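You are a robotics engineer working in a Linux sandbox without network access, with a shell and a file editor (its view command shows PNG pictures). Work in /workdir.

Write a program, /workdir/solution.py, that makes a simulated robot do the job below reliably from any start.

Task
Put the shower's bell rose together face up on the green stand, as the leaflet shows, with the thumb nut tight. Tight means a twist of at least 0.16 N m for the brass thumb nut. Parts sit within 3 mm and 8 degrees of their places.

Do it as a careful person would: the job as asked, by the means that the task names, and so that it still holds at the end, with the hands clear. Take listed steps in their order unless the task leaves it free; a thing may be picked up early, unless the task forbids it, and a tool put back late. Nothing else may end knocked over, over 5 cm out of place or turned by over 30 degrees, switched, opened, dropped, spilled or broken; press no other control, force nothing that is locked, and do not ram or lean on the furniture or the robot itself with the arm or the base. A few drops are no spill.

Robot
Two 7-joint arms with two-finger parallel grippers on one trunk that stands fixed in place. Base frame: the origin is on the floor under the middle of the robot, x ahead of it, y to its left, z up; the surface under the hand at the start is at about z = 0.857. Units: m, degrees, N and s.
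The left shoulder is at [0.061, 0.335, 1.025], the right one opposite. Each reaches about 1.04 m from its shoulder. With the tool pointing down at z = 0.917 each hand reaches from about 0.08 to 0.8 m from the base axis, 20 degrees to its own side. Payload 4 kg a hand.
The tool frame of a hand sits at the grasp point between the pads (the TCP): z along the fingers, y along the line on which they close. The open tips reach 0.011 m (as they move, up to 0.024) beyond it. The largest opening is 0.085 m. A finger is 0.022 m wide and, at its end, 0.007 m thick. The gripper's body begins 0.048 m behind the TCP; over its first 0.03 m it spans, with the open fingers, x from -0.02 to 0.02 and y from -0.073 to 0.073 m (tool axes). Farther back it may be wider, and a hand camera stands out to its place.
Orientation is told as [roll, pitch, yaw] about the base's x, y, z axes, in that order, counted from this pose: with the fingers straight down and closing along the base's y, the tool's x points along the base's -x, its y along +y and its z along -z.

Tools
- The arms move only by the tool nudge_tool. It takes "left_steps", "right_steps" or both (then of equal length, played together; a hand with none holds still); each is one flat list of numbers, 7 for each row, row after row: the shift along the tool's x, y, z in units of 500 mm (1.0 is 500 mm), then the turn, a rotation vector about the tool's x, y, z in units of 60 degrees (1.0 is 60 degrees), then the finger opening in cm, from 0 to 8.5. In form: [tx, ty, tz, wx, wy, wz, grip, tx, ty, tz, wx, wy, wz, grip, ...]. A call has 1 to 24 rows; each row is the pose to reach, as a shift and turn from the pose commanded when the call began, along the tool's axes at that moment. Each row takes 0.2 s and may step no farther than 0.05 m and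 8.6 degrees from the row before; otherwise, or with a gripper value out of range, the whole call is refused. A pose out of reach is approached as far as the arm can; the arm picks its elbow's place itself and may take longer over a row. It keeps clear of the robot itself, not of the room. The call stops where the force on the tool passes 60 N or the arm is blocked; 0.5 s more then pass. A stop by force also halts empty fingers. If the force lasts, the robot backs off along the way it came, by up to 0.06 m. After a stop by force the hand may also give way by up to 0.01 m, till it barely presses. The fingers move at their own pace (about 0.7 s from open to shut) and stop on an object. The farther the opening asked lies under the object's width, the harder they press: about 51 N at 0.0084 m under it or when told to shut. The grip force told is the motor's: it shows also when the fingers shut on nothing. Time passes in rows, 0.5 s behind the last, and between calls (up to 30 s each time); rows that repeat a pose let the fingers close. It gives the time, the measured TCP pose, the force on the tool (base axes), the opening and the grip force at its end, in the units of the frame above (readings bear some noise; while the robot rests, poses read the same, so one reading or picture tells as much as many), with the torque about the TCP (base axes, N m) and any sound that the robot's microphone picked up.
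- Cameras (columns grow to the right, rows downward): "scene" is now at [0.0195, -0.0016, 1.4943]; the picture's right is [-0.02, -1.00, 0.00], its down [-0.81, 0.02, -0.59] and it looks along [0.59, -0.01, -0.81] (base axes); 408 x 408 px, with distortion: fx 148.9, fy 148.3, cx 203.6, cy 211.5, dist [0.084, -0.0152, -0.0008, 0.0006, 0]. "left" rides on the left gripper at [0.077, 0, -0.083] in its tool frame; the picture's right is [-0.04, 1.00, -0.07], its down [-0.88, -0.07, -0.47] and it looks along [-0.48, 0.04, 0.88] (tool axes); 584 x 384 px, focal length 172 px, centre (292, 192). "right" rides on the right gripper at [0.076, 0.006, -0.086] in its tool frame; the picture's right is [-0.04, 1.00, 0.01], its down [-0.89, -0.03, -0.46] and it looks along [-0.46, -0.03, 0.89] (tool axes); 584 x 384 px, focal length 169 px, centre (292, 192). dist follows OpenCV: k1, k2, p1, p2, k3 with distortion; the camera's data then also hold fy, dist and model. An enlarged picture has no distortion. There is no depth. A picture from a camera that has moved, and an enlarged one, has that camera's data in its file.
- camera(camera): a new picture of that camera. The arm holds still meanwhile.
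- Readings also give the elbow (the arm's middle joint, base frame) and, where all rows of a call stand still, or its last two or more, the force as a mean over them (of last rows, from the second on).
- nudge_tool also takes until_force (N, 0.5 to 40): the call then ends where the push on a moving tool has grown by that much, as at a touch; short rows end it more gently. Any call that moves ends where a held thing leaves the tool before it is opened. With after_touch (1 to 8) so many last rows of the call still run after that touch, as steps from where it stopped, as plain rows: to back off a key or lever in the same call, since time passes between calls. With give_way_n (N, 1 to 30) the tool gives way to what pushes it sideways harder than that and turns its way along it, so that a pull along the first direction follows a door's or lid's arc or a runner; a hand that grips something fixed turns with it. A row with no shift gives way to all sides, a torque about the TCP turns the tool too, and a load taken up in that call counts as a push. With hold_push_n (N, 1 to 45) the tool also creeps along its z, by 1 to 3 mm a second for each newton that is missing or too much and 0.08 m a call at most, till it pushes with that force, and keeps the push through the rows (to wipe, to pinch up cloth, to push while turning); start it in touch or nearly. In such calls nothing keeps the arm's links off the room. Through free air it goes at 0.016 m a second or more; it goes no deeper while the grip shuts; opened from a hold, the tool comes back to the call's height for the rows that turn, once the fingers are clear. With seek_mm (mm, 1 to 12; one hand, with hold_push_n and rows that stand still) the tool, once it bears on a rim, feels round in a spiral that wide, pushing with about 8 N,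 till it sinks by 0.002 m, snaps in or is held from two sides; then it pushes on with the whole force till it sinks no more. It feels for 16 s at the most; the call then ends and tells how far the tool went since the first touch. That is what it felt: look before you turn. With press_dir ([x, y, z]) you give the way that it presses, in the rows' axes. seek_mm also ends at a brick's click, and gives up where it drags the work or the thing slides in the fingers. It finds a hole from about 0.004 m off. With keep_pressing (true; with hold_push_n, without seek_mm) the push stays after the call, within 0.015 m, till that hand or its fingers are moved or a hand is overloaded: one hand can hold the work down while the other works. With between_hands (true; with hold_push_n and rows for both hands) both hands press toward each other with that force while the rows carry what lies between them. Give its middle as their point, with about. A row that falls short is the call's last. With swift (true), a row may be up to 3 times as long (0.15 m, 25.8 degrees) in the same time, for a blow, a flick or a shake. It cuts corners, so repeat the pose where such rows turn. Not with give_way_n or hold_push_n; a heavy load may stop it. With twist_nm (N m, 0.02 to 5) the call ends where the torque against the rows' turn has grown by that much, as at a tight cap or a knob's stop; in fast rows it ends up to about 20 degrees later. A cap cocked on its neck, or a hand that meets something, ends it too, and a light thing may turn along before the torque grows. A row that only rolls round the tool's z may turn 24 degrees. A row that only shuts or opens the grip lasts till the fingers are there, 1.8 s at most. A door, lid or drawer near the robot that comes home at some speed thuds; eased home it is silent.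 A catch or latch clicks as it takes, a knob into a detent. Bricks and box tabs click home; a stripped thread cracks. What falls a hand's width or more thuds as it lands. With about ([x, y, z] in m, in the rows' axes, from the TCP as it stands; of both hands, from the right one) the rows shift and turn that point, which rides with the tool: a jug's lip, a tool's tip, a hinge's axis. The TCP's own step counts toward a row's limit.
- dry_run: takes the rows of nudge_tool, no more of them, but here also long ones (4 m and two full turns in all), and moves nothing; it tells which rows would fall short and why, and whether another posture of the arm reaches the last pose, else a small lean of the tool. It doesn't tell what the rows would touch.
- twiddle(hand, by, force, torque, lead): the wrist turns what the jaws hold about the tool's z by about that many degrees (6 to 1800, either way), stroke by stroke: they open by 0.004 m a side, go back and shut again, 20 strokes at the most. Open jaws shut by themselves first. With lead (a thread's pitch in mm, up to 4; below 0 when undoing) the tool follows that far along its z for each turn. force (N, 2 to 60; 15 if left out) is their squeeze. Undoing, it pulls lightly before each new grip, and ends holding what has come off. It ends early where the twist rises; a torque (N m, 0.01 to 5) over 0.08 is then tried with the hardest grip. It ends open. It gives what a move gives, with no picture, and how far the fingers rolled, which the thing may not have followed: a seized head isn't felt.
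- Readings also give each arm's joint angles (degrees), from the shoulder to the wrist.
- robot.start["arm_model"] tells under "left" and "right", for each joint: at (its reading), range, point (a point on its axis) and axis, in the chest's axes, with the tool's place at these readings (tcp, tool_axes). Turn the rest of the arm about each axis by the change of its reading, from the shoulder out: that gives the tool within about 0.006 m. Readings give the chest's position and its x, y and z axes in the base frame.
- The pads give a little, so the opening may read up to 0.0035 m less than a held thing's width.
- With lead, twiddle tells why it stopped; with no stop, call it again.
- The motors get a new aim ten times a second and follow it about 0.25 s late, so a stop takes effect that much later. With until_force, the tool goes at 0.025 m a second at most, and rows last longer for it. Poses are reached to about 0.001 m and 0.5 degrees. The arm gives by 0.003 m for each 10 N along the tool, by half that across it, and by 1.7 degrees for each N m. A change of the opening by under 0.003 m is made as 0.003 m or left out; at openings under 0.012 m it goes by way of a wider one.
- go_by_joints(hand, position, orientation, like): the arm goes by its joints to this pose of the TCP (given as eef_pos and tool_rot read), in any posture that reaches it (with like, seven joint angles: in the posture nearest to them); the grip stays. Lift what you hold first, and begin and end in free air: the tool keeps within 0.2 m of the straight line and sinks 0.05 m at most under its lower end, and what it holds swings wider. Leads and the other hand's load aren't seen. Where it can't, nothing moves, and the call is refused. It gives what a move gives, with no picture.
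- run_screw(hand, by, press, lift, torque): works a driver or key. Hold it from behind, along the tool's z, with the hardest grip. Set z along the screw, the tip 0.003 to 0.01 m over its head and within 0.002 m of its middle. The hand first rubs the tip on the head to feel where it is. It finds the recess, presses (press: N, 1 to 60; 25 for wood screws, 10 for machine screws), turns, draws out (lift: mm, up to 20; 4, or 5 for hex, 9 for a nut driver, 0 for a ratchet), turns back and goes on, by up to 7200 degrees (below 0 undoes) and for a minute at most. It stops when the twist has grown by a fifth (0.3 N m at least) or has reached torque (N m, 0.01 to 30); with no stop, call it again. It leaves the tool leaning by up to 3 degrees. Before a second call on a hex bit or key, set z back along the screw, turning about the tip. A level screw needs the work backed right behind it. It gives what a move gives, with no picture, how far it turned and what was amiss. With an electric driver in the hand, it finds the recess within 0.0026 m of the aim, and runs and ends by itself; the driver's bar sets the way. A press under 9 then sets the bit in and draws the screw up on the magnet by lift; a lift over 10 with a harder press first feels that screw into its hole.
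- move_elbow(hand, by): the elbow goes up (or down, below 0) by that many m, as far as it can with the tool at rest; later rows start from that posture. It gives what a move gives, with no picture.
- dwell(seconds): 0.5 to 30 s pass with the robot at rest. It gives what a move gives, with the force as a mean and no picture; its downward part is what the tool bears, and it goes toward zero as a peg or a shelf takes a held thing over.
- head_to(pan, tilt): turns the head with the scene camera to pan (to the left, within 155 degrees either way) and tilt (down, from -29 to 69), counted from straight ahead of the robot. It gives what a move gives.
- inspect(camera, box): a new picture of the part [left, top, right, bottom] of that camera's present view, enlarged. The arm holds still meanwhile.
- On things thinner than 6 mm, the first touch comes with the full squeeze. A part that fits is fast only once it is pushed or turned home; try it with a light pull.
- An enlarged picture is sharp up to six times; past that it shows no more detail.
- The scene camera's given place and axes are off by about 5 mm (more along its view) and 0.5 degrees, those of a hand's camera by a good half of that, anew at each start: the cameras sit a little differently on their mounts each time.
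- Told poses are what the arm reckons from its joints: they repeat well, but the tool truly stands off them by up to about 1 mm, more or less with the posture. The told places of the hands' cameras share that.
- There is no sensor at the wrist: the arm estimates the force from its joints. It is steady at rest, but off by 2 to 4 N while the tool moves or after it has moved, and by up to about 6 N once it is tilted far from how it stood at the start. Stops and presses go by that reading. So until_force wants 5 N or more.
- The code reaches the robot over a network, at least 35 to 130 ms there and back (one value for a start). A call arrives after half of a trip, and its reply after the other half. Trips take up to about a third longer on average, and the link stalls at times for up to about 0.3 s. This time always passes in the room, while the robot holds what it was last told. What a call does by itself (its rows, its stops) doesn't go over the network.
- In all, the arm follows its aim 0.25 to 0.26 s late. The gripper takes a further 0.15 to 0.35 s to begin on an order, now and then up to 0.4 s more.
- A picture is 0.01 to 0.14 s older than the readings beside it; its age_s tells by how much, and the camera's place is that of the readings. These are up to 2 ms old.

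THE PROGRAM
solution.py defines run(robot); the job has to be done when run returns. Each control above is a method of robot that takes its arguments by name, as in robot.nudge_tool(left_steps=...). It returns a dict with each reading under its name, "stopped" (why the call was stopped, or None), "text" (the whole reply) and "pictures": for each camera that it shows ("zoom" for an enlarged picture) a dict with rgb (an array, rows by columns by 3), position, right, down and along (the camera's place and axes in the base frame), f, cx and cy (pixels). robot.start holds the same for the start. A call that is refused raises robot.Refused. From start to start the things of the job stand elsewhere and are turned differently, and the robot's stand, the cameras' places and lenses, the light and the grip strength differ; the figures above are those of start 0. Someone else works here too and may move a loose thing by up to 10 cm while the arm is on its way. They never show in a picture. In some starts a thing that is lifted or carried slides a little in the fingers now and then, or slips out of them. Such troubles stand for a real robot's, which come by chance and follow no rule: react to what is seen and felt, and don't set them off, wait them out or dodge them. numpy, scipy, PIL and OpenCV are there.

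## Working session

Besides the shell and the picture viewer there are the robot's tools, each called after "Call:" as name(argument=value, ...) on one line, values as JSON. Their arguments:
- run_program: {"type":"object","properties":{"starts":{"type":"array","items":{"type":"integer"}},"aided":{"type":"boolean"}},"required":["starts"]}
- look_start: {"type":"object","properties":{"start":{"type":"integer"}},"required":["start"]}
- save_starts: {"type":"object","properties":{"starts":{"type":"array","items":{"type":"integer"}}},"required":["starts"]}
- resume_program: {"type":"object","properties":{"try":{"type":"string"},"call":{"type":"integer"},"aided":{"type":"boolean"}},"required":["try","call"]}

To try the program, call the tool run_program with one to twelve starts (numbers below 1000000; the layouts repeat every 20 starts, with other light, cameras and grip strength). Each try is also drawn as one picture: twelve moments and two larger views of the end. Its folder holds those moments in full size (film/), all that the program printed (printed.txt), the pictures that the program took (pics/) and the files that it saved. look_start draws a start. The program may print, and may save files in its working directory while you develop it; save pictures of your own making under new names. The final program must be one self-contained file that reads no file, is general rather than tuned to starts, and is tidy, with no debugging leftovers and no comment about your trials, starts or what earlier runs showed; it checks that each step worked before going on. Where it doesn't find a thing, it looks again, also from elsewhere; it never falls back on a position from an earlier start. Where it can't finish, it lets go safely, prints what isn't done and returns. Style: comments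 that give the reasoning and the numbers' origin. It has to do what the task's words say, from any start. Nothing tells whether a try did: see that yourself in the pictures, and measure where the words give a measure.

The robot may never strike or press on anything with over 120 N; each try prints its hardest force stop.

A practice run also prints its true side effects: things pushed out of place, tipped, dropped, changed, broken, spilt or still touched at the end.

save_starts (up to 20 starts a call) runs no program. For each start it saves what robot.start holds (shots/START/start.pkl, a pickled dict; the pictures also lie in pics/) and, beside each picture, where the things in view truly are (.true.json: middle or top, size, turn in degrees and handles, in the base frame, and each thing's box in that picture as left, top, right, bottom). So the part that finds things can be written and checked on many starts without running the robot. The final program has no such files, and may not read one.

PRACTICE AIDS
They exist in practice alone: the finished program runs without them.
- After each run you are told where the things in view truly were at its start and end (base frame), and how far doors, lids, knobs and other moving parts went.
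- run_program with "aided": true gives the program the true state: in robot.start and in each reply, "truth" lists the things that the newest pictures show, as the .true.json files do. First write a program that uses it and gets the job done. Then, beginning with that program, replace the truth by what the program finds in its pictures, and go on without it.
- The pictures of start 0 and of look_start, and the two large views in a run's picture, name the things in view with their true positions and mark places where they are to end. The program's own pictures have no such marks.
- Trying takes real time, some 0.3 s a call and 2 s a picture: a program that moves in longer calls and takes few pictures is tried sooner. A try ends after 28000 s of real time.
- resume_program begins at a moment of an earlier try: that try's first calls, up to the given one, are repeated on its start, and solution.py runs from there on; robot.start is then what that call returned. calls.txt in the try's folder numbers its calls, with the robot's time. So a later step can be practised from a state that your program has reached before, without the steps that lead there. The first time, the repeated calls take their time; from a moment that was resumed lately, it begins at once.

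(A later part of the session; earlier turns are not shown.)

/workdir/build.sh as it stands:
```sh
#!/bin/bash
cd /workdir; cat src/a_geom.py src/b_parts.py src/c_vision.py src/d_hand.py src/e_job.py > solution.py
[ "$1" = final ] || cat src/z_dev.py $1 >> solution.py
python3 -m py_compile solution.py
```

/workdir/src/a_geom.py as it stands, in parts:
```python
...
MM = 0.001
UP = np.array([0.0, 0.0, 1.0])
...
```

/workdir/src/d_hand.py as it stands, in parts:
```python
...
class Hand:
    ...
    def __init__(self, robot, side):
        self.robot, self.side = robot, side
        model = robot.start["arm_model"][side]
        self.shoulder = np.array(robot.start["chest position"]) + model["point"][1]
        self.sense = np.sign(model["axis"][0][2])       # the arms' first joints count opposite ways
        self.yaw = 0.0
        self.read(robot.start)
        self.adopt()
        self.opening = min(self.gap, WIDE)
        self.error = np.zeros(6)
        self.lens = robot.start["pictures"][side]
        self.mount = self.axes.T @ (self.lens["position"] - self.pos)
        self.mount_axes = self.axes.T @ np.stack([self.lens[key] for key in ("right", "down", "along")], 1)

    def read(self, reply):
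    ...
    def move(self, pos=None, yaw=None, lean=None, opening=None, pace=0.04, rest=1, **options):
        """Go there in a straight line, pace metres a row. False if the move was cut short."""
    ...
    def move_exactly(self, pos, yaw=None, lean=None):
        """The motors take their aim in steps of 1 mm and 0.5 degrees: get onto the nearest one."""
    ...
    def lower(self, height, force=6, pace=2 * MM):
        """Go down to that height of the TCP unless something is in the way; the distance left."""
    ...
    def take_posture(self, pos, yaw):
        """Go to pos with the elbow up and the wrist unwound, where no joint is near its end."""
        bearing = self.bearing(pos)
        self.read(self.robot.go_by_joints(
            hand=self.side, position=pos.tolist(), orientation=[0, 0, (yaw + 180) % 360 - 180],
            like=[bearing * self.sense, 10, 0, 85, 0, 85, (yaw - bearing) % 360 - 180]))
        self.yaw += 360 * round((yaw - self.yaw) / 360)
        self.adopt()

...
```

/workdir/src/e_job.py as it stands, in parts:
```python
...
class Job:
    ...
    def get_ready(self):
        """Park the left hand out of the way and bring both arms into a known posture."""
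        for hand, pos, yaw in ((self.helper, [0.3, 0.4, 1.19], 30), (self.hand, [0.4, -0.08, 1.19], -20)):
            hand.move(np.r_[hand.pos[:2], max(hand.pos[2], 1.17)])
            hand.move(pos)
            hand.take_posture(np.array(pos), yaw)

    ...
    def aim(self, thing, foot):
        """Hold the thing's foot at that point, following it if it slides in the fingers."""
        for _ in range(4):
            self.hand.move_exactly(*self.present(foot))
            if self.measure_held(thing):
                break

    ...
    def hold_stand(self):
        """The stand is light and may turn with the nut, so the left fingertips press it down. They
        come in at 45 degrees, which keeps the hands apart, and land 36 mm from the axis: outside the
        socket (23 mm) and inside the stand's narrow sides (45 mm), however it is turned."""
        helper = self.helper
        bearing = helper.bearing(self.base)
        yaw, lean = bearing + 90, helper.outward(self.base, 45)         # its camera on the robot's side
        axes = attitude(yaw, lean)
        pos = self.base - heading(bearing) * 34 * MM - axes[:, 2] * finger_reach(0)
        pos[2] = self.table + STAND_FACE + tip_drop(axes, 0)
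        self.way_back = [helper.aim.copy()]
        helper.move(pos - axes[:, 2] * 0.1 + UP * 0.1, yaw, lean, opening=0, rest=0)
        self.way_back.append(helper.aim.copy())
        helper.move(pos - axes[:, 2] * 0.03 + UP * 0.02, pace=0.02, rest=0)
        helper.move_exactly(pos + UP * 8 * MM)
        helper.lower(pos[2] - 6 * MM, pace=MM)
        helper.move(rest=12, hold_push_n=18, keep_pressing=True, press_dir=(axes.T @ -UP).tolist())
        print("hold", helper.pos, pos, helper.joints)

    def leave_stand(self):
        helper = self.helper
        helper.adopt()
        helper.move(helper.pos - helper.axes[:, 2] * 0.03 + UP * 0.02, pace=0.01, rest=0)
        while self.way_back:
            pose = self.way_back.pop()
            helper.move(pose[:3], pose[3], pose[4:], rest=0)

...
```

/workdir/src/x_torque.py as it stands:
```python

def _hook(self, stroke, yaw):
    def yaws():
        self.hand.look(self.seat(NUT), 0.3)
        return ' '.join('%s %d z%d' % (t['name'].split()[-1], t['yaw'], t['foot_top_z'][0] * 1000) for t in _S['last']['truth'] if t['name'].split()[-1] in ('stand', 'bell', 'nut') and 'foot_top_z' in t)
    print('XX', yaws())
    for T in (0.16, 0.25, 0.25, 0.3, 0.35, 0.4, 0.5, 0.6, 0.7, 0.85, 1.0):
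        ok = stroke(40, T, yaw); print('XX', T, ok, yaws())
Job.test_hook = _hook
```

```bash
cd /workdir && python3 - <<'E'
import re
p='src/d_hand.py'; s=open(p).read()
s=s.replace("like=[bearing * self.sense, 10, 0, 85, 0, 85, (yaw - bearing) % 360 - 180]))","like=[bearing * self.sense, 10, 0, 85, 0, 85, ((yaw - bearing) % 360 - 180) * self.sense]))")
s=s.replace("# the arms' first joints count opposite ways","# the two arms' roll joints count opposite ways")
open(p,'w').write(s)
p='src/e_job.py'; s=open(p).read()
s=s.replace("(self.helper, [0.3, 0.4, 1.19], 30)","(self.helper, [0.36, 0.4, 1.19], 60)")
s=s.replace("""        helper.move(pos - axes[:, 2] * 0.1 + UP * 0.1, yaw, lean, opening=0, rest=0)
        self.way_back.append(helper.aim.copy())
        helper.move(pos - axes[:, 2] * 0.03 + UP * 0.02, pace=0.02, rest=0)
        helper.move_exactly(pos + UP * 8 * MM)
        helper.lower(pos[2] - 6 * MM, pace=MM)
        helper.move(rest=12, hold_push_n=18, keep_pressing=True, press_dir=(axes.T @ -UP).tolist())
""","""        for back, up in ((0.1, 0.1), (0.03, 0.02)):
            if not helper.move(pos - axes[:, 2] * back + UP * up, yaw, lean, opening=0, pace=0.03, rest=0):
                return
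            self.way_back.append(helper.aim.copy())
        if helper.move_exactly(pos + UP * 8 * MM) and helper.lower(pos[2] - 6 * MM, pace=MM) < 10 * MM:
            helper.move(rest=12, hold_push_n=18, keep_pressing=True, press_dir=(axes.T @ -UP).tolist())
""")
s=s.replace("""        helper.move(helper.pos - helper.axes[:, 2] * 0.03 + UP * 0.02, pace=0.01, rest=0)
        while self.way_back:
            pose = self.way_back.pop()
            helper.move(pose[:3], pose[3], pose[4:], rest=0)""","""        while self.way_back:
            pose = self.way_back.pop()
            helper.move(pose[:3], pose[3], pose[4:], pace=0.02, rest=0)""")
open(p,'w').write(s)
E
./build.sh src/x_torque.py
```

```text
(no output)
```

Call:
run_program(starts=[41,48,52], aided=true)

```text
start 41: the program ran to its end; ended at 1068 s after 661 calls; force stops 0; side effects: none; picture: runs/025_start41/film.png
truly, at the start (base frame, m): green holding stand middle [0.351, -0.135, 0.881], turned -10.0 degrees; chrome bell middle [0.369, 0.007, 0.911], turned -112.0 degrees; green flow limiter middle [0.291, 0.008, 0.876], turned -58.0 degrees; yellow grit screen middle [0.262, 0.118, 0.876], turned -128.0 degrees; white spreader disc middle [0.277, 0.171, 0.879], turned -169.0 degrees; black rubber gasket middle [0.344, 0.2, 0.875], turned -174.0 degrees; grey nozzle plate middle [0.338, 0.089, 0.876], turned 51.0 degrees; brass thumb nut middle [0.262, 0.074, 0.879], turned -16.0 degrees; mini shower gel bottle flip top middle [0.511, -0.161, 0.94], turned to -0.0 degrees (shut 0.0, open 150.0); mini shower gel bottle flip top middle [0.514, -0.21, 0.94], turned to -0.0 degrees (shut 0.0, open 150.0); mini shower gel bottle flip top middle [0.521, -0.259, 0.94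], turned to -0.0 degrees (shut 0.0, open 150.0); mini shower gel bottle middle [0.512, -0.161, 0.9], turned -84.0 degrees; mini shower gel bottle middle [0.515, -0.21, 0.9], turned -84.0 degrees; mini shower gel bottle middle [0.522, -0.259, 0.9], turned -84.0 degrees; empty bulb box middle [0.554, 0.302, 0.943], turned -93.0 degrees; comb middle [0.488, 0.17, 0.868], turned 100.0 degrees
truly, at the end (base frame, m): green holding stand middle [0.34, -0.14, 0.881], turned -26.0 degrees; chrome bell middle [0.341, -0.14, 0.925], turned -147.0 degrees; green flow limiter middle [0.341, -0.14, 0.918], turned -52.0 degrees; yellow grit screen middle [0.341, -0.14, 0.928], turned -143.0 degrees; white spreader disc middle [0.341, -0.14, 0.94], turned 167.0 degrees; black rubber gasket middle [0.34, -0.141, 0.945], turned 166.0 degrees; grey nozzle plate middle [0.34, -0.141, 0.953], turned 29.0 degrees; brass thumb nut middle [0.341, -0.14, 0.965], turned -65.0 degrees; mini shower gel bottle flip top middle [0.512, -0.164, 0.94], turned to -0.0 degrees (shut 0.0, open 150.0); mini shower gel bottle flip top middle [0.514, -0.21, 0.94], turned to -0.0 degrees (shut 0.0, open 150.0); mini shower gel bottle middle [0.513, -0.164, 0.9], turned -84.0 degrees; mini shower gel bottle middle [0.515, -0.21, 0.9], turned -84.0 degrees; mini shower gel bottle flip top middle [0.529, -0.26, 0.94], turned to -0.0 degrees (shut 0.0, open 150.0); mini shower gel bottle middle [0.53, -0.26, 0.9], turned -85.0 degrees; empty soap pack middle [0.533, -0.084, 0.887], turned -64.0 degrees; boxed guest soap middle [0.529, -0.334, 0.873], turned -87.0 degrees
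truly, parts that move: mini shower gel bottle flip top turns from 0 (shut) to 150 (open) degrees: -0 at the start, -0 to -0 on the way, -0 at the end; mini shower gel bottle flip top turns from 0 (shut) to 150 (open) degrees: -0 at the start, -0 to -0 on the way, -0 at the end; mini shower gel bottle flip top turns from 0 (shut) to 150 (open) degrees: -0 at the start, -0 to -0 on the way, -0 at the end; left top bench drawer slides from 0 (shut) to 400 (open) mm: 0 at the start, 0 to 0 on the way, 0 at the end; mini shower gel bottle flip top turns from 0 (shut) to 150 (open) degrees: -0 at the start, -0 to -0 on the way, -0 at the end; mini shower gel bottle flip top turns from 0 (shut) to 150 (open) degrees: -0 at the start, -0 to -0 on the way, -0 at the end; mini shower gel bottle flip top turns from 0 (shut) to 150 (open) degrees: 0 at the start, 0 to 0 on the way, 0 at the end; mini shower gel bottle flip top turns from 0 (shut) to 150 (open) degrees: -0 at the start, -0 to -0 on the way, -0 at the end
The spreader disc: it is no longer where it was.
 840.5 #442 The thumb nut: I lost sight of the stand.
 877.5 #476 The thumb nut: I lost sight of the stand.
 912.3 #510 The thumb nut: I lost sight of the stand.
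 946.8 #544 The thumb nut: I lost sight of the stand.
 983.4 #580 The thumb nut: I lost sight of the stand.
1017.8 #614 The thumb nut: I lost sight of the stand.
1052.9 #649 The thumb nut: I lost sight of the stand.
1068.2 #661 Not done: the thumb nut is not in its place after eight tries

start 48: the program ran to its end; ended at 970 s after 605 calls; force stops 0; side effects: none; picture: runs/025_start48/film.png
truly, at the start (base frame, m): green holding stand middle [0.328, -0.305, 0.885], turned 4.0 degrees; chrome bell middle [0.354, -0.122, 0.915], turned -134.0 degrees; green flow limiter middle [0.263, -0.111, 0.88], turned -140.0 degrees; yellow grit screen middle [0.274, 0.01, 0.879], turned -19.0 degrees; white spreader disc middle [0.286, 0.058, 0.882], turned -86.0 degrees; black rubber gasket middle [0.338, -0.018, 0.878], turned 4.0 degrees; grey nozzle plate middle [0.374, 0.041, 0.879], turned 80.0 degrees; brass thumb nut middle [0.266, -0.031, 0.883], turned 143.0 degrees; mini shower gel bottle flip top middle [0.456, -0.357, 0.943], turned to -0.0 degrees (shut 0.0, open 150.0); mini shower gel bottle flip top middle [0.448, -0.406, 0.943], turned to -0.0 degrees (shut 0.0, open 150.0); mini shower gel bottle flip top middle [0.444, -0.456, 0.943], turned to -0.0 degrees (shut 0.0, open 150.0); mini shower gel bottle middle [0.456, -0.357, 0.903], turned -96.0 degrees; mini shower gel bottle middle [0.449, -0.406, 0.903], turned -96.0 degrees; empty bulb box middle [0.598, 0.085, 0.947], turned -105.0 degrees; comb middle [0.469, 0.02, 0.872], turned 86.0 degrees; mini shower gel bottle middle [0.445, -0.456, 0.903], turned -96.0 degrees
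truly, at the end (base frame, m): green holding stand middle [0.319, -0.307, 0.885], turned -34.0 degrees; chrome bell middle [0.319, -0.308, 0.929], turned -154.0 degrees; green flow limiter middle [0.32, -0.308, 0.922], turned -170.0 degrees; yellow grit screen middle [0.319, -0.308, 0.931], turned -66.0 degrees; white spreader disc middle [0.319, -0.307, 0.943], turned -123.0 degrees; black rubber gasket middle [0.319, -0.309, 0.948], turned -30.0 degrees; grey nozzle plate middle [0.319, -0.308, 0.956], turned -14.0 degrees; brass thumb nut middle [0.319, -0.308, 0.968], turned -64.0 degrees; mini shower gel bottle flip top middle [0.456, -0.357, 0.943], turned to -0.0 degrees (shut 0.0, open 150.0); mini shower gel bottle flip top middle [0.448, -0.406, 0.943], turned to -0.0 degrees (shut 0.0, open 150.0); mini shower gel bottle middle [0.456, -0.357, 0.903], turned -96.0 degrees; mini shower gel bottle middle [0.449, -0.406, 0.903], turned -96.0 degrees; mini shower gel bottle flip top middle [0.444, -0.456, 0.943], turned to -0.0 degrees (shut 0.0, open 150.0); mini shower gel bottle middle [0.445, -0.456, 0.903], turned -96.0 degrees; empty soap pack middle [0.493, -0.288, 0.89], turned -76.0 degrees; nail brush middle [0.474, -0.187, 0.884], turned 79.0 degrees
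truly, parts that move: mini shower gel bottle flip top turns from 0 (shut) to 150 (open) degrees: -0 at the start, -0 to -0 on the way, -0 at the end; mini shower gel bottle flip top turns from 0 (shut) to 150 (open) degrees: -0 at the start, -0 to -0 on the way, -0 at the end; mini shower gel bottle flip top turns from 0 (shut) to 150 (open) degrees: -0 at the start, -0 to -0 on the way, -0 at the end; mini shower gel bottle flip top turns from 0 (shut) to 150 (open) degrees: -0 at the start, -0 to -0 on the way, -0 at the end; left top bench drawer slides from 0 (shut) to 400 (open) mm: 0 at the start, 0 to 0 on the way, 0 at the end
 775.5 #404 The thumb nut: I lost sight of the stand.
 806.3 #436 The thumb nut: I lost sight of the stand.
 835.5 #467 The thumb nut: I lost sight of the stand.
 865.2 #498 The thumb nut: I lost sight of the stand.
 895.5 #530 The thumb nut: I lost sight of the stand.
 925.0 #561 The thumb nut: I lost sight of the stand.
 956.0 #594 The thumb nut: I lost sight of the stand.
 969.7 #605 Not done: the thumb nut is not in its place after eight tries

start 52: the program ran to its end; ended at 920 s after 476 calls; force stops 0; side effects: none; picture: runs/025_start52/film.png
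truly, at the start (base frame, m): green holding stand middle [0.442, -0.254, 0.882], turned 51.0 degrees; chrome bell middle [0.48, -0.076, 0.912], turned -3.0 degrees; green flow limiter middle [0.375, -0.079, 0.877], turned -87.0 degrees; yellow grit screen middle [0.4, 0.038, 0.877], turned -36.0 degrees; white spreader disc middle [0.41, 0.108, 0.88], turned 95.0 degrees; black rubber gasket middle [0.478, 0.016, 0.876], turned -100.0 degrees; grey nozzle plate middle [0.485, 0.086, 0.877], turned 163.0 degrees; brass thumb nut middle [0.382, -0.016, 0.88], turned 61.0 degrees; blue parts board middle [0.44, 0.014, 0.872], turned -90.0 degrees; empty bulb box middle [0.691, 0.152, 0.944], turned -101.0 degrees; comb middle [0.61, 0.041, 0.869], turned 100.0 degrees; mini shower gel bottle flip top middle [0.582, -0.3, 0.941], turned to -0.0 degrees (shut 0.0, open 150.0); nail brush middle [0.587, -0.129, 0.881], turned 83.0 degrees; mini shower gel bottle flip top middle [0.579, -0.349, 0.941], turned to -0.0 degrees (shut 0.0, open 150.0); mini shower gel bottle middle [0.583, -0.3, 0.901], turned -92.0 degrees; mini shower gel bottle flip top middle [0.579, -0.399, 0.941], turned to -0.0 degrees (shut 0.0, open 150.0)
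truly, at the end (base frame, m): green holding stand middle [0.442, -0.254, 0.882], turned 51.0 degrees; chrome bell middle [0.442, -0.254, 0.927], turned -11.0 degrees; green flow limiter middle [0.442, -0.254, 0.919], turned -172.0 degrees; yellow grit screen middle [0.441, -0.254, 0.929], turned -29.0 degrees; white spreader disc middle [0.441, -0.254, 0.941], turned 90.0 degrees; black rubber gasket middle [0.441, -0.254, 0.946], turned -95.0 degrees; grey nozzle plate middle [0.442, -0.253, 0.954], turned 112.0 degrees; brass thumb nut middle [0.442, -0.254, 0.966], turned -17.0 degrees; mini shower gel bottle flip top middle [0.582, -0.3, 0.941], turned to -0.0 degrees (shut 0.0, open 150.0); mini shower gel bottle flip top middle [0.579, -0.349, 0.941], turned to -0.0 degrees (shut 0.0, open 150.0); mini shower gel bottle middle [0.583, -0.3, 0.901], turned -92.0 degrees; mini shower gel bottle middle [0.58, -0.349, 0.901], turned -92.0 degrees; mini shower gel bottle flip top middle [0.579, -0.399, 0.941], turned to -0.0 degrees (shut 0.0, open 150.0); mini shower gel bottle middle [0.58, -0.399, 0.901], turned -92.0 degrees; empty soap pack middle [0.615, -0.227, 0.888], turned -72.0 degrees; nail brush middle [0.587, -0.129, 0.881], turned 83.0 degrees
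truly, parts that move: mini shower gel bottle flip top turns from 0 (shut) to 150 (open) degrees: -0 at the start, -0 to -0 on the way, -0 at the end; mini shower gel bottle flip top turns from 0 (shut) to 150 (open) degrees: -0 at the start, -0 to -0 on the way, -0 at the end; mini shower gel bottle flip top turns from 0 (shut) to 150 (open) degrees: -0 at the start, -0 to -0 on the way, -0 at the end; left top bench drawer slides from 0 (shut) to 400 (open) mm: 0 at the start, 0 to 0 on the way, 0 at the end; mini shower gel bottle flip top turns from 0 (shut) to 150 (open) degrees: -0 at the start, -0 to -0 on the way, -0 at the end; left second bench drawer slides from 0 (shut) to 400 (open) mm: 0 at the start, 0 to 0 on the way, 0 at the end
 299.6 #235 The nozzle plate: I lost sight of the stand.
 345.0 #268 The nozzle plate: I lost sight of the stand.
 385.5 #298 The nozzle plate: I lost sight of the stand.
 425.4 #328 The nozzle plate: I lost sight of the stand.
 920.3 #476 Done.
```

```bash
cd /workdir; for r in runs/025_start41 runs/025_start48 runs/025_start52; do echo == $r; awk '/tighten/{f=1} f' $r/log.txt | cut -c1-200 | grep -v "twiddle 180 0.06 False\|twiddle 40 .* True" | head -34; done
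```

```text
== runs/025_start41
 439.8 #329 >> /put:nut/tighten joints [ 55.   9.  25. 108.  -4.  64.  62.]
 652.9 #363 !! twiddle 120.0 ['stopped: the twist at the wrist rose to the torque asked for'] [0.3511, -0.1355, 0.9886]
 652.9 #363 twiddle 180 0.06 True [ 0.3511 -0.1355  0.9886] -144 [ 20.2  10.4 -16.  106.7   3.5  63.5  -1.2]
 678.3 #371 hold [ 0.3245 -0.0924  0.9054] [ 0.3244 -0.0919  0.9076] [ 49.4  23.3 -10.2 135.8  -7.7 -25.1  99.8]
 685.3 #372 twiddle 40 0.25 False [ 0.3509 -0.1348  0.989 ] -258 [  32.     9.4   -1.9  107.4    0.4   62.9 -112.3]
 700.5 #374 !! twiddle 17.0 ['stopped: the twist at the wrist rose to the torque asked for'] [0.3506, -0.1361, 0.9891]
 714.4 #376 !! twiddle 8.0 ['stopped: the twist at the wrist rose to the torque asked for'] [0.3509, -0.136, 0.9895]
 715.6 #378 XX stand -10 z865 bell -133 z885 nut -15 z957
 728.4 #379 !! twiddle 2.0 ['stopped: the twist at the wrist rose to the torque asked for'] [0.3513, -0.1361, 0.9905]
 729.6 #381 XX 0.16 True stand -11 z865 bell -131 z885 nut -24 z957
 741.9 #382 !! twiddle 2.0 ['stopped: the twist at the wrist rose to the torque asked for'] [0.3508, -0.1353, 0.9912]
 743.1 #384 XX 0.25 True stand -15 z865 bell -136 z885 nut -37 z957
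 755.1 #385 !! twiddle 2.0 ['stopped: the twist at the wrist rose to the torque asked for'] [0.3502, -0.1367, 0.9913]
 756.3 #387 XX 0.25 True stand -15 z865 bell -135 z885 nut -47 z957
 769.1 #388 !! twiddle 2.0 ['stopped: the twist at the wrist rose to the torque asked for'] [0.351, -0.1363, 0.9928]
 770.4 #390 XX 0.3 True stand -20 z865 bell -140 z885 nut -58 z957
 782.2 #391 !! twiddle 2.0 ['stopped: the twist at the wrist rose to the torque asked for'] [0.3508, -0.1359, 0.9929]
 783.2 #393 XX 0.35 True stand -28 z865 bell -148 z884 nut -66 z957
 785.4 #394 !! twiddle 0.0 ['stopped: the grip shut on nothing'] [0.351, -0.1337, 1.0006]
 785.4 #394 twiddle 40 0.4 False [ 0.351  -0.1337  1.0006] -219 [ 27.3   8.4  -6.8 106.4   0.4  64.2 -72.9]
 786.5 #396 XX 0.4 False stand -27 z865 bell -147 z885 nut -66 z957
 788.7 #397 !! twiddle 0.0 ['stopped: the jaws are shut, and hold nothing'] [0.352, -0.1357, 1.0005]
 788.7 #397 twiddle 40 0.5 False [ 0.352  -0.1357  1.0005] -218 [ 27.5   9.   -6.8 105.6   1.1  65.4 -72.9]
 789.7 #399 XX 0.5 False stand -27 z865 bell -147 z885 nut -66 z957
 792.0 #400 !! twiddle 0.0 ['stopped: the jaws are shut, and hold nothing'] [0.352, -0.1357, 1.0005]
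 792.0 #400 twiddle 40 0.6 False [ 0.352  -0.1357  1.0005] -218 [ 27.5   9.   -6.8 105.6   1.1  65.4 -72.9]
 793.0 #402 XX 0.6 False stand -27 z865 bell -147 z885 nut -66 z957
 795.2 #403 !! twiddle 0.0 ['stopped: the jaws are shut, and hold nothing'] [0.3506, -0.1356, 1.0006]
 795.2 #403 twiddle 40 0.7 False [ 0.3506 -0.1356  1.0006] -218 [ 27.5   8.9  -6.9 105.7   1.1  65.4 -73. ]
 796.2 #405 XX 0.7 False stand -27 z865 bell -147 z885 nut -66 z957
 798.5 #406 !! twiddle 0.0 ['stopped: the jaws are shut, and hold nothing'] [0.3517, -0.1353, 1.0009]
 798.5 #406 twiddle 40 0.85 False [ 0.3517 -0.1353  1.0009] -218 [ 27.7   9.5  -6.8 105.    1.3  66.2 -73.2]
 799.5 #408 XX 0.85 False stand -27 z865 bell -147 z885 nut -66 z957
 801.7 #409 !! twiddle 0.0 ['stopped: the jaws are shut, and hold nothing'] [0.3511, -0.1351, 1.0005]
== runs/025_start48
 356.0 #289 >> /put:nut/tighten joints [ 22.  -2.  17. 118.   1.  64.  84.]
 547.8 #323 !! twiddle 150.0 ['stopped: the twist at the wrist rose to the torque asked for'] [0.3281, -0.3041, 0.9922]
 547.8 #323 twiddle 180 0.06 True [ 0.3281 -0.3041  0.9922] -183 [  2.5  -1.7  -2.6 118.9  -0.1  62.3  -8.2]
 574.9 #333 hold [ 0.3088 -0.2555  0.9092] [ 0.3091 -0.2561  0.9111] [ 78.4  33.3  16.6 110.9  43.4 -12.3  42.9]
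 582.5 #334 twiddle 40 0.25 False [ 0.3285 -0.3029  0.9926] -267 [  1.7  -1.3  -4.  118.5   0.2  62.7 -93.2]
 596.8 #336 !! twiddle 2.0 ['stopped: the twist at the wrist rose to the torque asked for'] [0.3288, -0.3035, 0.992]
 610.0 #338 !! twiddle 8.0 ['stopped: the twist at the wrist rose to the torque asked for'] [0.3286, -0.3031, 0.9922]
 611.1 #340 XX stand 4 z869 bell -118 z889 nut 44 z961
 622.5 #341 !! twiddle 2.0 ['stopped: the twist at the wrist rose to the torque asked for'] [0.3286, -0.3032, 0.9932]
 623.4 #343 XX 0.16 True stand 4 z869 bell -118 z889 nut 35 z961
 635.4 #344 !! twiddle 2.0 ['stopped: the twist at the wrist rose to the torque asked for'] [0.329, -0.3041, 0.9935]
 636.3 #346 XX 0.25 True stand 4 z869 bell -116 z889 nut 26 z961
 648.4 #347 !! twiddle 2.0 ['stopped: the twist at the wrist rose to the torque asked for'] [0.3276, -0.3029, 0.994]
 649.5 #349 XX 0.25 True stand 4 z869 bell -119 z889 nut 15 z961
 661.9 #350 !! twiddle 8.0 ['stopped: the twist at the wrist rose to the torque asked for'] [0.328, -0.3043, 0.9946]
 663.1 #352 XX 0.3 True stand 3 z869 bell -119 z889 nut 5 z961
 674.8 #353 !! twiddle 2.0 ['stopped: the twist at the wrist rose to the torque asked for'] [0.3283, -0.303, 0.9946]
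 675.7 #355 XX 0.35 True stand 2 z869 bell -120 z889 nut -4 z961
 687.8 #356 !! twiddle 2.0 ['stopped: the twist at the wrist rose to the torque asked for'] [0.3279, -0.3029, 0.9949]
 688.9 #358 XX 0.4 True stand 1 z869 bell -121 z889 nut -14 z961
 701.0 #359 !! twiddle 2.0 ['stopped: the twist at the wrist rose to the torque asked for'] [0.3275, -0.3043, 0.9947]
 702.1 #361 XX 0.5 True stand -2 z869 bell -123 z889 nut -22 z961
 714.0 #362 !! twiddle 7.0 ['stopped: the twist at the wrist rose to the torque asked for'] [0.328, -0.3035, 0.9945]
 715.1 #364 XX 0.6 True stand -8 z869 bell -129 z889 nut -33 z961
 727.0 #365 !! twiddle 7.0 ['stopped: the twist at the wrist rose to the torque asked for'] [0.3271, -0.3044, 0.9958]
 728.2 #367 XX 0.7 True stand -17 z869 bell -136 z888 nut -45 z960
 735.8 #368 twiddle 40 0.85 False [ 0.3201 -0.3097  0.9965] -267 [  0.6  -2.6  -3.8 118.9   0.2  63.9 -91.7]
 737.7 #370 XX 0.85 False stand -37 z869 bell -157 z887 nut -67 z960
 739.2 #371 !! twiddle 0.0 ['stopped: the grip shut on nothing'] [0.3287, -0.305, 1.003]
 739.2 #371 twiddle 40 1.0 False [ 0.3287 -0.305   1.003 ] -228 [  1.6  -2.5  -2.5 117.5  -0.8  64.3 -51.5]
 740.1 #373 XX 1.0 False stand -34 z869 bell -154 z889 nut -64 z961
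 755.6 #379 << tighten  None gap 0.0  
 755.6 #379 << put thumb nut None gap 0.0  
 755.6 #379 >> /is_seated:nut joints [  6.  -2.   0. 116.   0.  66.  84.]
== runs/025_start52
 502.4 #383 >> /put:nut/tighten joints [ 34.  15.  29. 101.  -8.  66.  87.]
 691.1 #417 !! twiddle 150.0 ['stopped: the twist at the wrist rose to the torque asked for'] [0.4416, -0.2547, 0.9882]
 691.1 #417 twiddle 180 0.06 True [ 0.4416 -0.2547  0.9882] -174 [  7.8  14.5  -3.7 100.9   0.6  64.5  -5.5]
 716.5 #426 hold [ 0.4144 -0.211   0.9056] [ 0.4138 -0.2109  0.9088] [ 65.   34.3  12.1 109.1  35.  -10.8  52. ]
 723.5 #427 twiddle 40 0.25 False [ 0.4413 -0.2527  0.989 ] -257 [ 19.1  14.3   9.9 101.1  -2.7  64.8 -85.5]
 738.4 #429 !! twiddle 2.0 ['stopped: the twist at the wrist rose to the torque asked for'] [0.4416, -0.2544, 0.9889]
 752.0 #431 !! twiddle 2.0 ['stopped: the twist at the wrist rose to the torque asked for'] [0.4425, -0.2546, 0.9898]
 753.1 #433 XX stand 51 z866 bell -11 z887 nut 72 z958
 765.5 #434 !! twiddle 2.0 ['stopped: the twist at the wrist rose to the torque asked for'] [0.4417, -0.2539, 0.99]
 766.7 #436 XX 0.16 True stand 51 z866 bell -10 z887 nut 61 z958
 778.9 #437 !! twiddle 2.0 ['stopped: the twist at the wrist rose to the torque asked for'] [0.4414, -0.2538, 0.9899]
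 780.0 #439 XX 0.25 True stand 51 z866 bell -10 z887 nut 51 z958
 792.1 #440 !! twiddle 2.0 ['stopped: the twist at the wrist rose to the torque asked for'] [0.4425, -0.254, 0.9909]
 793.3 #442 XX 0.25 True stand 51 z866 bell -11 z887 nut 40 z958
 805.0 #443 !! twiddle 2.0 ['stopped: the twist at the wrist rose to the torque asked for'] [0.4409, -0.253, 0.9906]
 806.2 #445 XX 0.3 True stand 51 z866 bell -10 z887 nut 33 z958
 818.6 #446 !! twiddle 2.0 ['stopped: the twist at the wrist rose to the torque asked for'] [0.442, -0.2544, 0.9912]
 819.7 #448 XX 0.35 True stand 51 z866 bell -9 z887 nut 23 z958
 832.0 #449 !! twiddle 8.0 ['stopped: the twist at the wrist rose to the torque asked for'] [0.4416, -0.2537, 0.9908]
 833.1 #451 XX 0.4 True stand 51 z866 bell -11 z887 nut 12 z958
 845.5 #452 !! twiddle 2.0 ['stopped: the twist at the wrist rose to the torque asked for'] [0.4416, -0.2537, 0.9915]
 846.7 #454 XX 0.5 True stand 51 z866 bell -11 z887 nut 4 z958
 858.9 #455 !! twiddle 7.0 ['stopped: the twist at the wrist rose to the torque asked for'] [0.4408, -0.2532, 0.9922]
 860.0 #457 XX 0.6 True stand 51 z866 bell -11 z887 nut -4 z958
 872.5 #458 !! twiddle 7.0 ['stopped: the twist at the wrist rose to the torque asked for'] [0.4425, -0.2543, 0.9928]
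 873.6 #460 XX 0.7 True stand 51 z866 bell -10 z887 nut -9 z958
 886.1 #461 !! twiddle 10.0 ['stopped: the twist at the wrist rose to the torque asked for'] [0.4415, -0.2538, 0.9935]
 887.5 #463 XX 0.85 True stand 51 z866 bell -11 z887 nut -12 z958
 900.6 #464 !! twiddle 10.0 ['stopped: the twist at the wrist rose to the torque asked for'] [0.4418, -0.2536, 0.9937]
 902.1 #466 XX 1.0 True stand 51 z866 bell -11 z887 nut -17 z958
 917.1 #472 << tighten  None gap 34.8  
 917.1 #472 << put thumb nut None gap 34.8  
 917.1 #472 >> /is_seated:nut joints [ -3.  14. -18.  98.   5.  68.  73.]
 920.3 #476       search v119 thumb nut r 8 [(0.79, '[ 441.6 -253.6  959.2]'), (0.38, '[ 441.9 -246.4  959.2]')]
```

View /workdir/runs/025_start41/film.png

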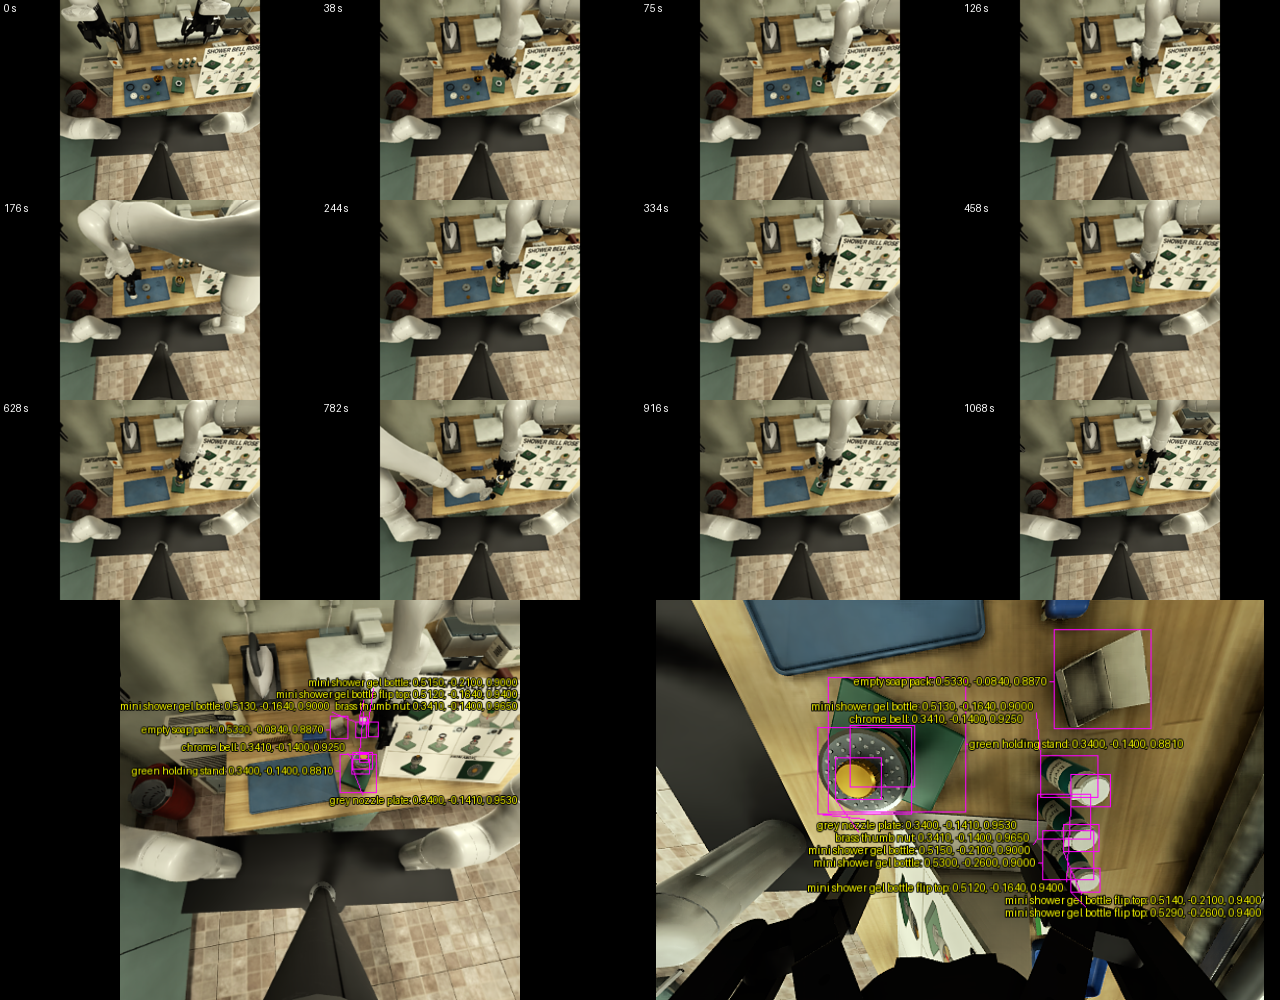

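```bash
cd /workdir && cat dv.py; grep -n "put:plate/carry" -A12 runs/025_start52/log.txt | cut -c1-190 | head -24; echo; tail -32 runs/025_start41/log.txt | cut -c1-190
```

```text
import pickle,glob,sys,cv2,time,numpy as np
for f in ('a_geom','b_parts','c_vision'): exec(open(f'src/{f}.py').read())
np.set_printoptions(precision=4,suppress=True,linewidth=160)
def V(d,err=np.zeros(6)): return View(d['pic'],d['R'],d.get('err',err))
def save(name,ims,cols,scale=1):
    h=max(i.shape[0] for i in ims); w=max(i.shape[1] for i in ims); rows=-(-len(ims)//cols)
    M=np.zeros((rows*h,cols*w,3),np.uint8)
    for k,i in enumerate(ims):
        i=np.clip(i,0,255).astype(np.uint8); i=i if i.ndim==3 else np.dstack([i]*3)
        M[k//cols*h:k//cols*h+i.shape[0],k%cols*w:k%cols*w+i.shape[1]]=i
    if scale!=1: M=cv2.resize(M,None,fx=scale,fy=scale,interpolation=cv2.INTER_AREA if scale<1 else cv2.INTER_LINEAR)
    cv2.imwrite(name,M[...,::-1])
def tr(T,n):
    t=next((t for t in T if t['name'].endswith(n)),None)
    return None if t is None else np.r_[t['centre'][:2],t['foot_top_z'][0]]+(UP*0.032 if n=='stand' else 0)
ALL=[STAND,BELL,LIMITER,SCREEN,DISC,GASKET,PLATE,NUT]
def load(run):
    D=pickle.load(open(glob.glob(f'runs/{run}*/D.pkl')[0],'rb'))
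    for d in D:
        if d['pic']['rgb'].ndim<3: d['pic']['rgb']=cv2.imdecode(d['pic']['rgb'],1)
    return D
def crop(d,k=1.0,gamma=1.0,size=384,rings=None):
    v=V(d); im=255*(v.rgb/255)**gamma; c=v.project(np.array(d['point'])); h=min(192,d['size']/v.grain(np.array(d['point']))/2*k)
    s=size/2/h; M=np.array([[s,0,size/2-s*c[0]],[0,s,size/2-s*c[1]]]); im=cv2.warpAffine(im,M,(size,size),flags=cv2.INTER_CUBIC)
    for (T,foot,axis) in rings or []:
        for r in T.rings:
            out=heading(np.arange(0,360,10.))[:,:2]@np.array(across(axis))
            for p in v.project(foot+(axis*r.height+out*r.radius)*MM): cv2.circle(im,tuple(np.rint(M@np.r_[p,1]).astype(int).tolist()),1,(255,0,0),-1)
    return im
def show(run,idx,cols=4,**k):
    D=load(run); save('pics/m.png',[crop(D[i],**k) for i in idx],cols)
206: 291.9 #225 >> /put:plate/carry joints [ 60.  47.  36.  64. -26.  76.   7.]
207- 296.4 #228       search v57 gasket r 12 [(0.48, '[ 441.6 -254.6  943.2]'), (0.29, '[ 438.9 -253.2  943.2]')]
208- 296.4 #228       rec v57 gasket None TRUE [442, -254] z[943, 950] yaw-93 tilt0
209- 296.4 #229       search v58 gasket r 120 [(0.53, '[ 441.6 -254.6  943.2]'), (0.18, '[ 504.3 -318.   943.2]')]
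210- 298.1 #231       search v59 gasket r 12 [(0.48, '[ 441.  -254.   943.2]'), (0.29, '[ 443.7 -255.3  943.2]')]
211- 298.1 #231       rec v59 gasket None TRUE [442, -254] z[943, 950] yaw-93 tilt0
212- 298.1 #232       search v60 gasket r 120 [(0.53, '[ 441.6 -254.6  943.2]'), (0.19, '[ 504.1 -317.9  943.2]')]
213- 299.6 #234       search v61 gasket r 12 [(0.48, '[ 441.6 -254.6  943.2]'), (0.29, '[ 438.9 -253.3  943.2]')]
214- 299.6 #234       rec v61 gasket None TRUE [442, -254] z[943, 950] yaw-93 tilt0
215- 299.6 #235       search v62 gasket r 120 [(0.54, '[ 441.6 -254.6  943.2]'), (0.17, '[ 504.1 -317.9  943.2]')]
216- 299.6 #235 The nozzle plate: I lost sight of the stand.
217- 299.6 #235 >> /let_go:plate joints [ 32.  14.  32. 100.  -7.  68.  93.]
218- 318.8 #244 << let_go nozzle plate None gap 64.5  
--
233: 337.3 #258 >> /put:plate/carry joints [ 60.  47.  35.  64. -26.  76.   7.]
234- 341.8 #261       search v67 gasket r 12 [(0.46, '[ 441.6 -253.9  943.2]'), (0.26, '[ 438.3 -253.9  943.2]')]
235- 341.8 #261       rec v67 gasket None TRUE [442, -254] z[943, 950] yaw-93 tilt0
236- 341.8 #262       search v68 gasket r 120 [(0.55, '[ 441.6 -253.9  943.2]'), (0.15, '[ 542.4 -315.9  943.2]')]
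237- 343.4 #264       search v69 gasket r 12 [(0.47, '[ 441.  -253.9  943.2]'), (0.28, '[ 443.7 -252.5  943.2]')]
238- 343.4 #264       rec v69 gasket None TRUE [442, -254] z[943, 950] yaw-93 tilt0
239- 343.4 #265       search v70 gasket r 120 [(0.54, '[ 441.6 -253.9  943.2]'), (0.17, '[ 542.4 -315.1  943.2]')]
240- 345.0 #267       search v71 gasket r 12 [(0.47, '[ 441.  -253.9  943.2]'), (0.29, '[ 443.7 -252.5  943.2]')]
241- 345.0 #267       rec v71 gasket None TRUE [442, -254] z[943, 950] yaw-93 tilt0
242- 345.0 #268       search v72 gasket r 120 [(0.54, '[ 441.6 -253.9  943.2]'), (0.16, '[ 542.4 -315.9  943.2]')]

1035.8 #629       rec v173 nut Pose([ 340.1 -140.2  956.4] ax[0. 0.] q0.90) TRUE [340, -140] z[957, 973] yaw-65 tilt0
1035.8 #629 << find thumb nut [ 340.1 -140.2  956.4] gap 85.3  
1035.8 #630 grasp (np.float64(-4.4999998062849045), np.int64(-90))
1038.9 #633       search v175 thumb nut r 5 [(0.87, '[ 340.1 -140.8  956.4]'), (0.45, '[ 341.  -139.9  956.4]')]
1038.9 #633       rec v175 nut Pose([ 340.2 -140.3  957. ] ax[ 0. -0.] q1.00) TRUE [340, -140] z[957, 973] yaw-65 tilt0
1047.2 #638 >> /pick:nut/measure_held:nut joints [ 15.   8. -21. 106.   3.  67.  53.]
1047.2 #639       search v176 thumb nut r 10 [(0.81, '[ 340.7 -140.5  982.6]'), (0.42, '[ 343.1 -143.5  982.6]')]
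1047.2 #639       rec v176 nut Pose([ 340.5 -140.6  982.5] ax[0.4 0.2] q0.89) TRUE [341, -141] z[983, 998] yaw-65 tilt0
1047.2 #639 << measure_held thumb nut True gap 23.5 Pose([ 0.3 -0.1 30. ] ax[0.1 0.1] q0.88) 
1047.2 #639 << pick thumb nut None gap 23.5  
1047.2 #639 >> /put:nut joints [ 15.   8. -21. 106.   3.  67.  53.]
1047.2 #639 >> /put:nut/carry joints [ 15.   8. -21. 106.   3.  67.  53.]
1049.7 #642       search v177 nozzle plate r 12 [(0.45, '[ 344.7 -125.9  949. ]'), (0.29, '[ 350.6 -125.2  949. ]')]
1049.7 #642       rec v177 plate None TRUE [352, -173] z[978, 987] yaw29 tilt0
1049.7 #643       search v178 nozzle plate r 120 [(0.47, '[ 344.5 -126.4  949. ]'), (0.26, '[ 351.3 -199.9  949. ]')]
1051.3 #645       search v179 nozzle plate r 12 [(0.41, '[ 343.  -123.4  949. ]'), (0.34, '[ 345.2 -117.6  949. ]')]
1051.3 #645       rec v179 plate None TRUE [345, -165] z[978, 987] yaw29 tilt0
1051.3 #646       search v180 nozzle plate r 120 [(0.42, '[ 343.  -123.3  949. ]'), (0.26, '[ 344.5 -190.7  949. ]')]
1052.9 #648       search v181 nozzle plate r 12 [(0.38, '[ 342.3 -122.6  949. ]'), (0.31, '[ 344.5 -117.5  949. ]')]
1052.9 #648       rec v181 plate None TRUE [343, -162] z[977, 986] yaw29 tilt0
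1052.9 #649       search v182 nozzle plate r 120 [(0.39, '[ 342.2 -122.6  949. ]'), (0.26, '[ 342.2 -187.5  949. ]')]
1052.9 #649 The thumb nut: I lost sight of the stand.
1052.9 #649 >> /let_go:nut joints [ 13.   6. -20. 106.   2.  68.  57.]
1064.9 #657 << let_go thumb nut None gap 28.5  
1064.9 #657 >> /is_seated:nut joints [ 15.   8. -21. 106.   3.  66.  53.]
1068.2 #661       search v183 thumb nut r 8 [(0.16, '[ 344.1 -132.2  958. ]'), (0.12, '[ 348.3 -142.7  958. ]')]
1068.2 #661       rec v183 nut None TRUE [341, -140] z[957, 973] yaw-65 tilt0
1068.2 #661       search v184 thumb nut r 8 [(0.36, '[ 346.2 -136.7  958. ]'), (0.28, '[ 344.1 -138.8  958. ]')]
1068.2 #661       rec v184 nut None TRUE [341, -140] z[957, 973] yaw-65 tilt0
1068.2 #661 seated thumb nut None
1068.2 #661 << is_seated thumb nut False gap 85.3  
1068.2 #661 Not done: the thumb nut is not in its place after eight tries
```

```bash
cd /workdir && grep -h "seated \|centre_gasket joints" runs/024*/log.txt runs/025*/log.txt | grep -v "<<" | grep "gasket\|plate\|bell" | cut -c1-150
```

```text
 119.9 #75 seated bell (array([-0.1, -0. , -0.7]), array([0.3, 0.3]), 0.86)
 273.0 #195 seated gasket None
 273.0 #195 >> /centre_gasket joints [ 45.  10.  26. 103.  -5.  67.  72.]
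 298.8 #212 seated gasket None
 298.8 #212 >> /centre_gasket joints [ 47.  11.  28. 103.  -6.  67.  72.]
 324.2 #229 seated gasket None
 364.9 #263 seated gasket (array([ 0.9,  0.8, -0.3]), array([-0.3, -0.3]), 0.72)
 399.7 #290 seated nozzle plate (array([ 0.6,  0.1, -0.4]), array([-0.4, -1. ]), 0.62)
 246.3 #196 seated bell (array([ 0.3, -0.1, -0.2]), array([-0.3,  0.3]), 0.95)
 388.7 #316 seated gasket (array([-0.1, -0.2, -1. ]), array([0. , 0.6]), 0.69)
 421.3 #341 seated nozzle plate (array([ 0.6,  0.4, -0.7]), array([-0.1,  0.3]), 0.86)
 104.9 #73 seated bell (array([ 0.2, -0.4, -0.3]), array([-0.1,  0.2]), 0.91)
 258.5 #194 seated gasket None
 258.5 #194 >> /centre_gasket joints [ 45.  11.  25. 103.  -5.  67.  72.]
 283.1 #210 seated gasket None
 283.1 #210 >> /centre_gasket joints [ 44.  11.  25. 103.  -5.  67.  72.]
 308.0 #226 seated gasket None
 346.3 #258 seated gasket (array([0.2, 0.2, 0.6]), array([-3.3, -1.7]), 0.74)
 346.3 #258 >> /centre_gasket joints [ 46.  11.  27. 103.  -5.  67.  73.]
 372.1 #275 seated gasket (array([-0.2, -0. ,  0. ]), array([-0.3, -0.4]), 0.76)
 410.2 #307 seated nozzle plate (array([ 0.7, -0.2, -0.8]), array([0.4, 0.2]), 0.86)
 153.0 #117 seated bell (array([ 0.3, -0. , -0.1]), array([-0.1,  0.1]), 0.75)
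 289.7 #232 seated gasket (array([-0.4,  0.1, -0.5]), array([-0.4, -0. ]), 0.85)
 328.1 #265 seated nozzle plate (array([ 1.2,  1. , -0.6]), array([-0.6, -0.1]), 0.81)
 111.5 #82 seated bell (array([ 0.2, -0.5, -0.4]), array([0.1, 0.2]), 0.9)
 251.2 #196 seated gasket (array([-0.6,  0.4,  1.2]), array([ 2.1, -3. ]), 0.81)
 251.2 #196 >> /centre_gasket joints [ 27.  20.  32.  93. -11.  71.  97.]
 276.4 #214 seated gasket (array([-0.4,  0.3, -0.4]), array([-0.4, -0.4]), 0.82)
 476.1 #363 seated nozzle plate (array([ 0.3,  0.5, -0.8]), array([ 0.1, -0.1]), 0.81)
```

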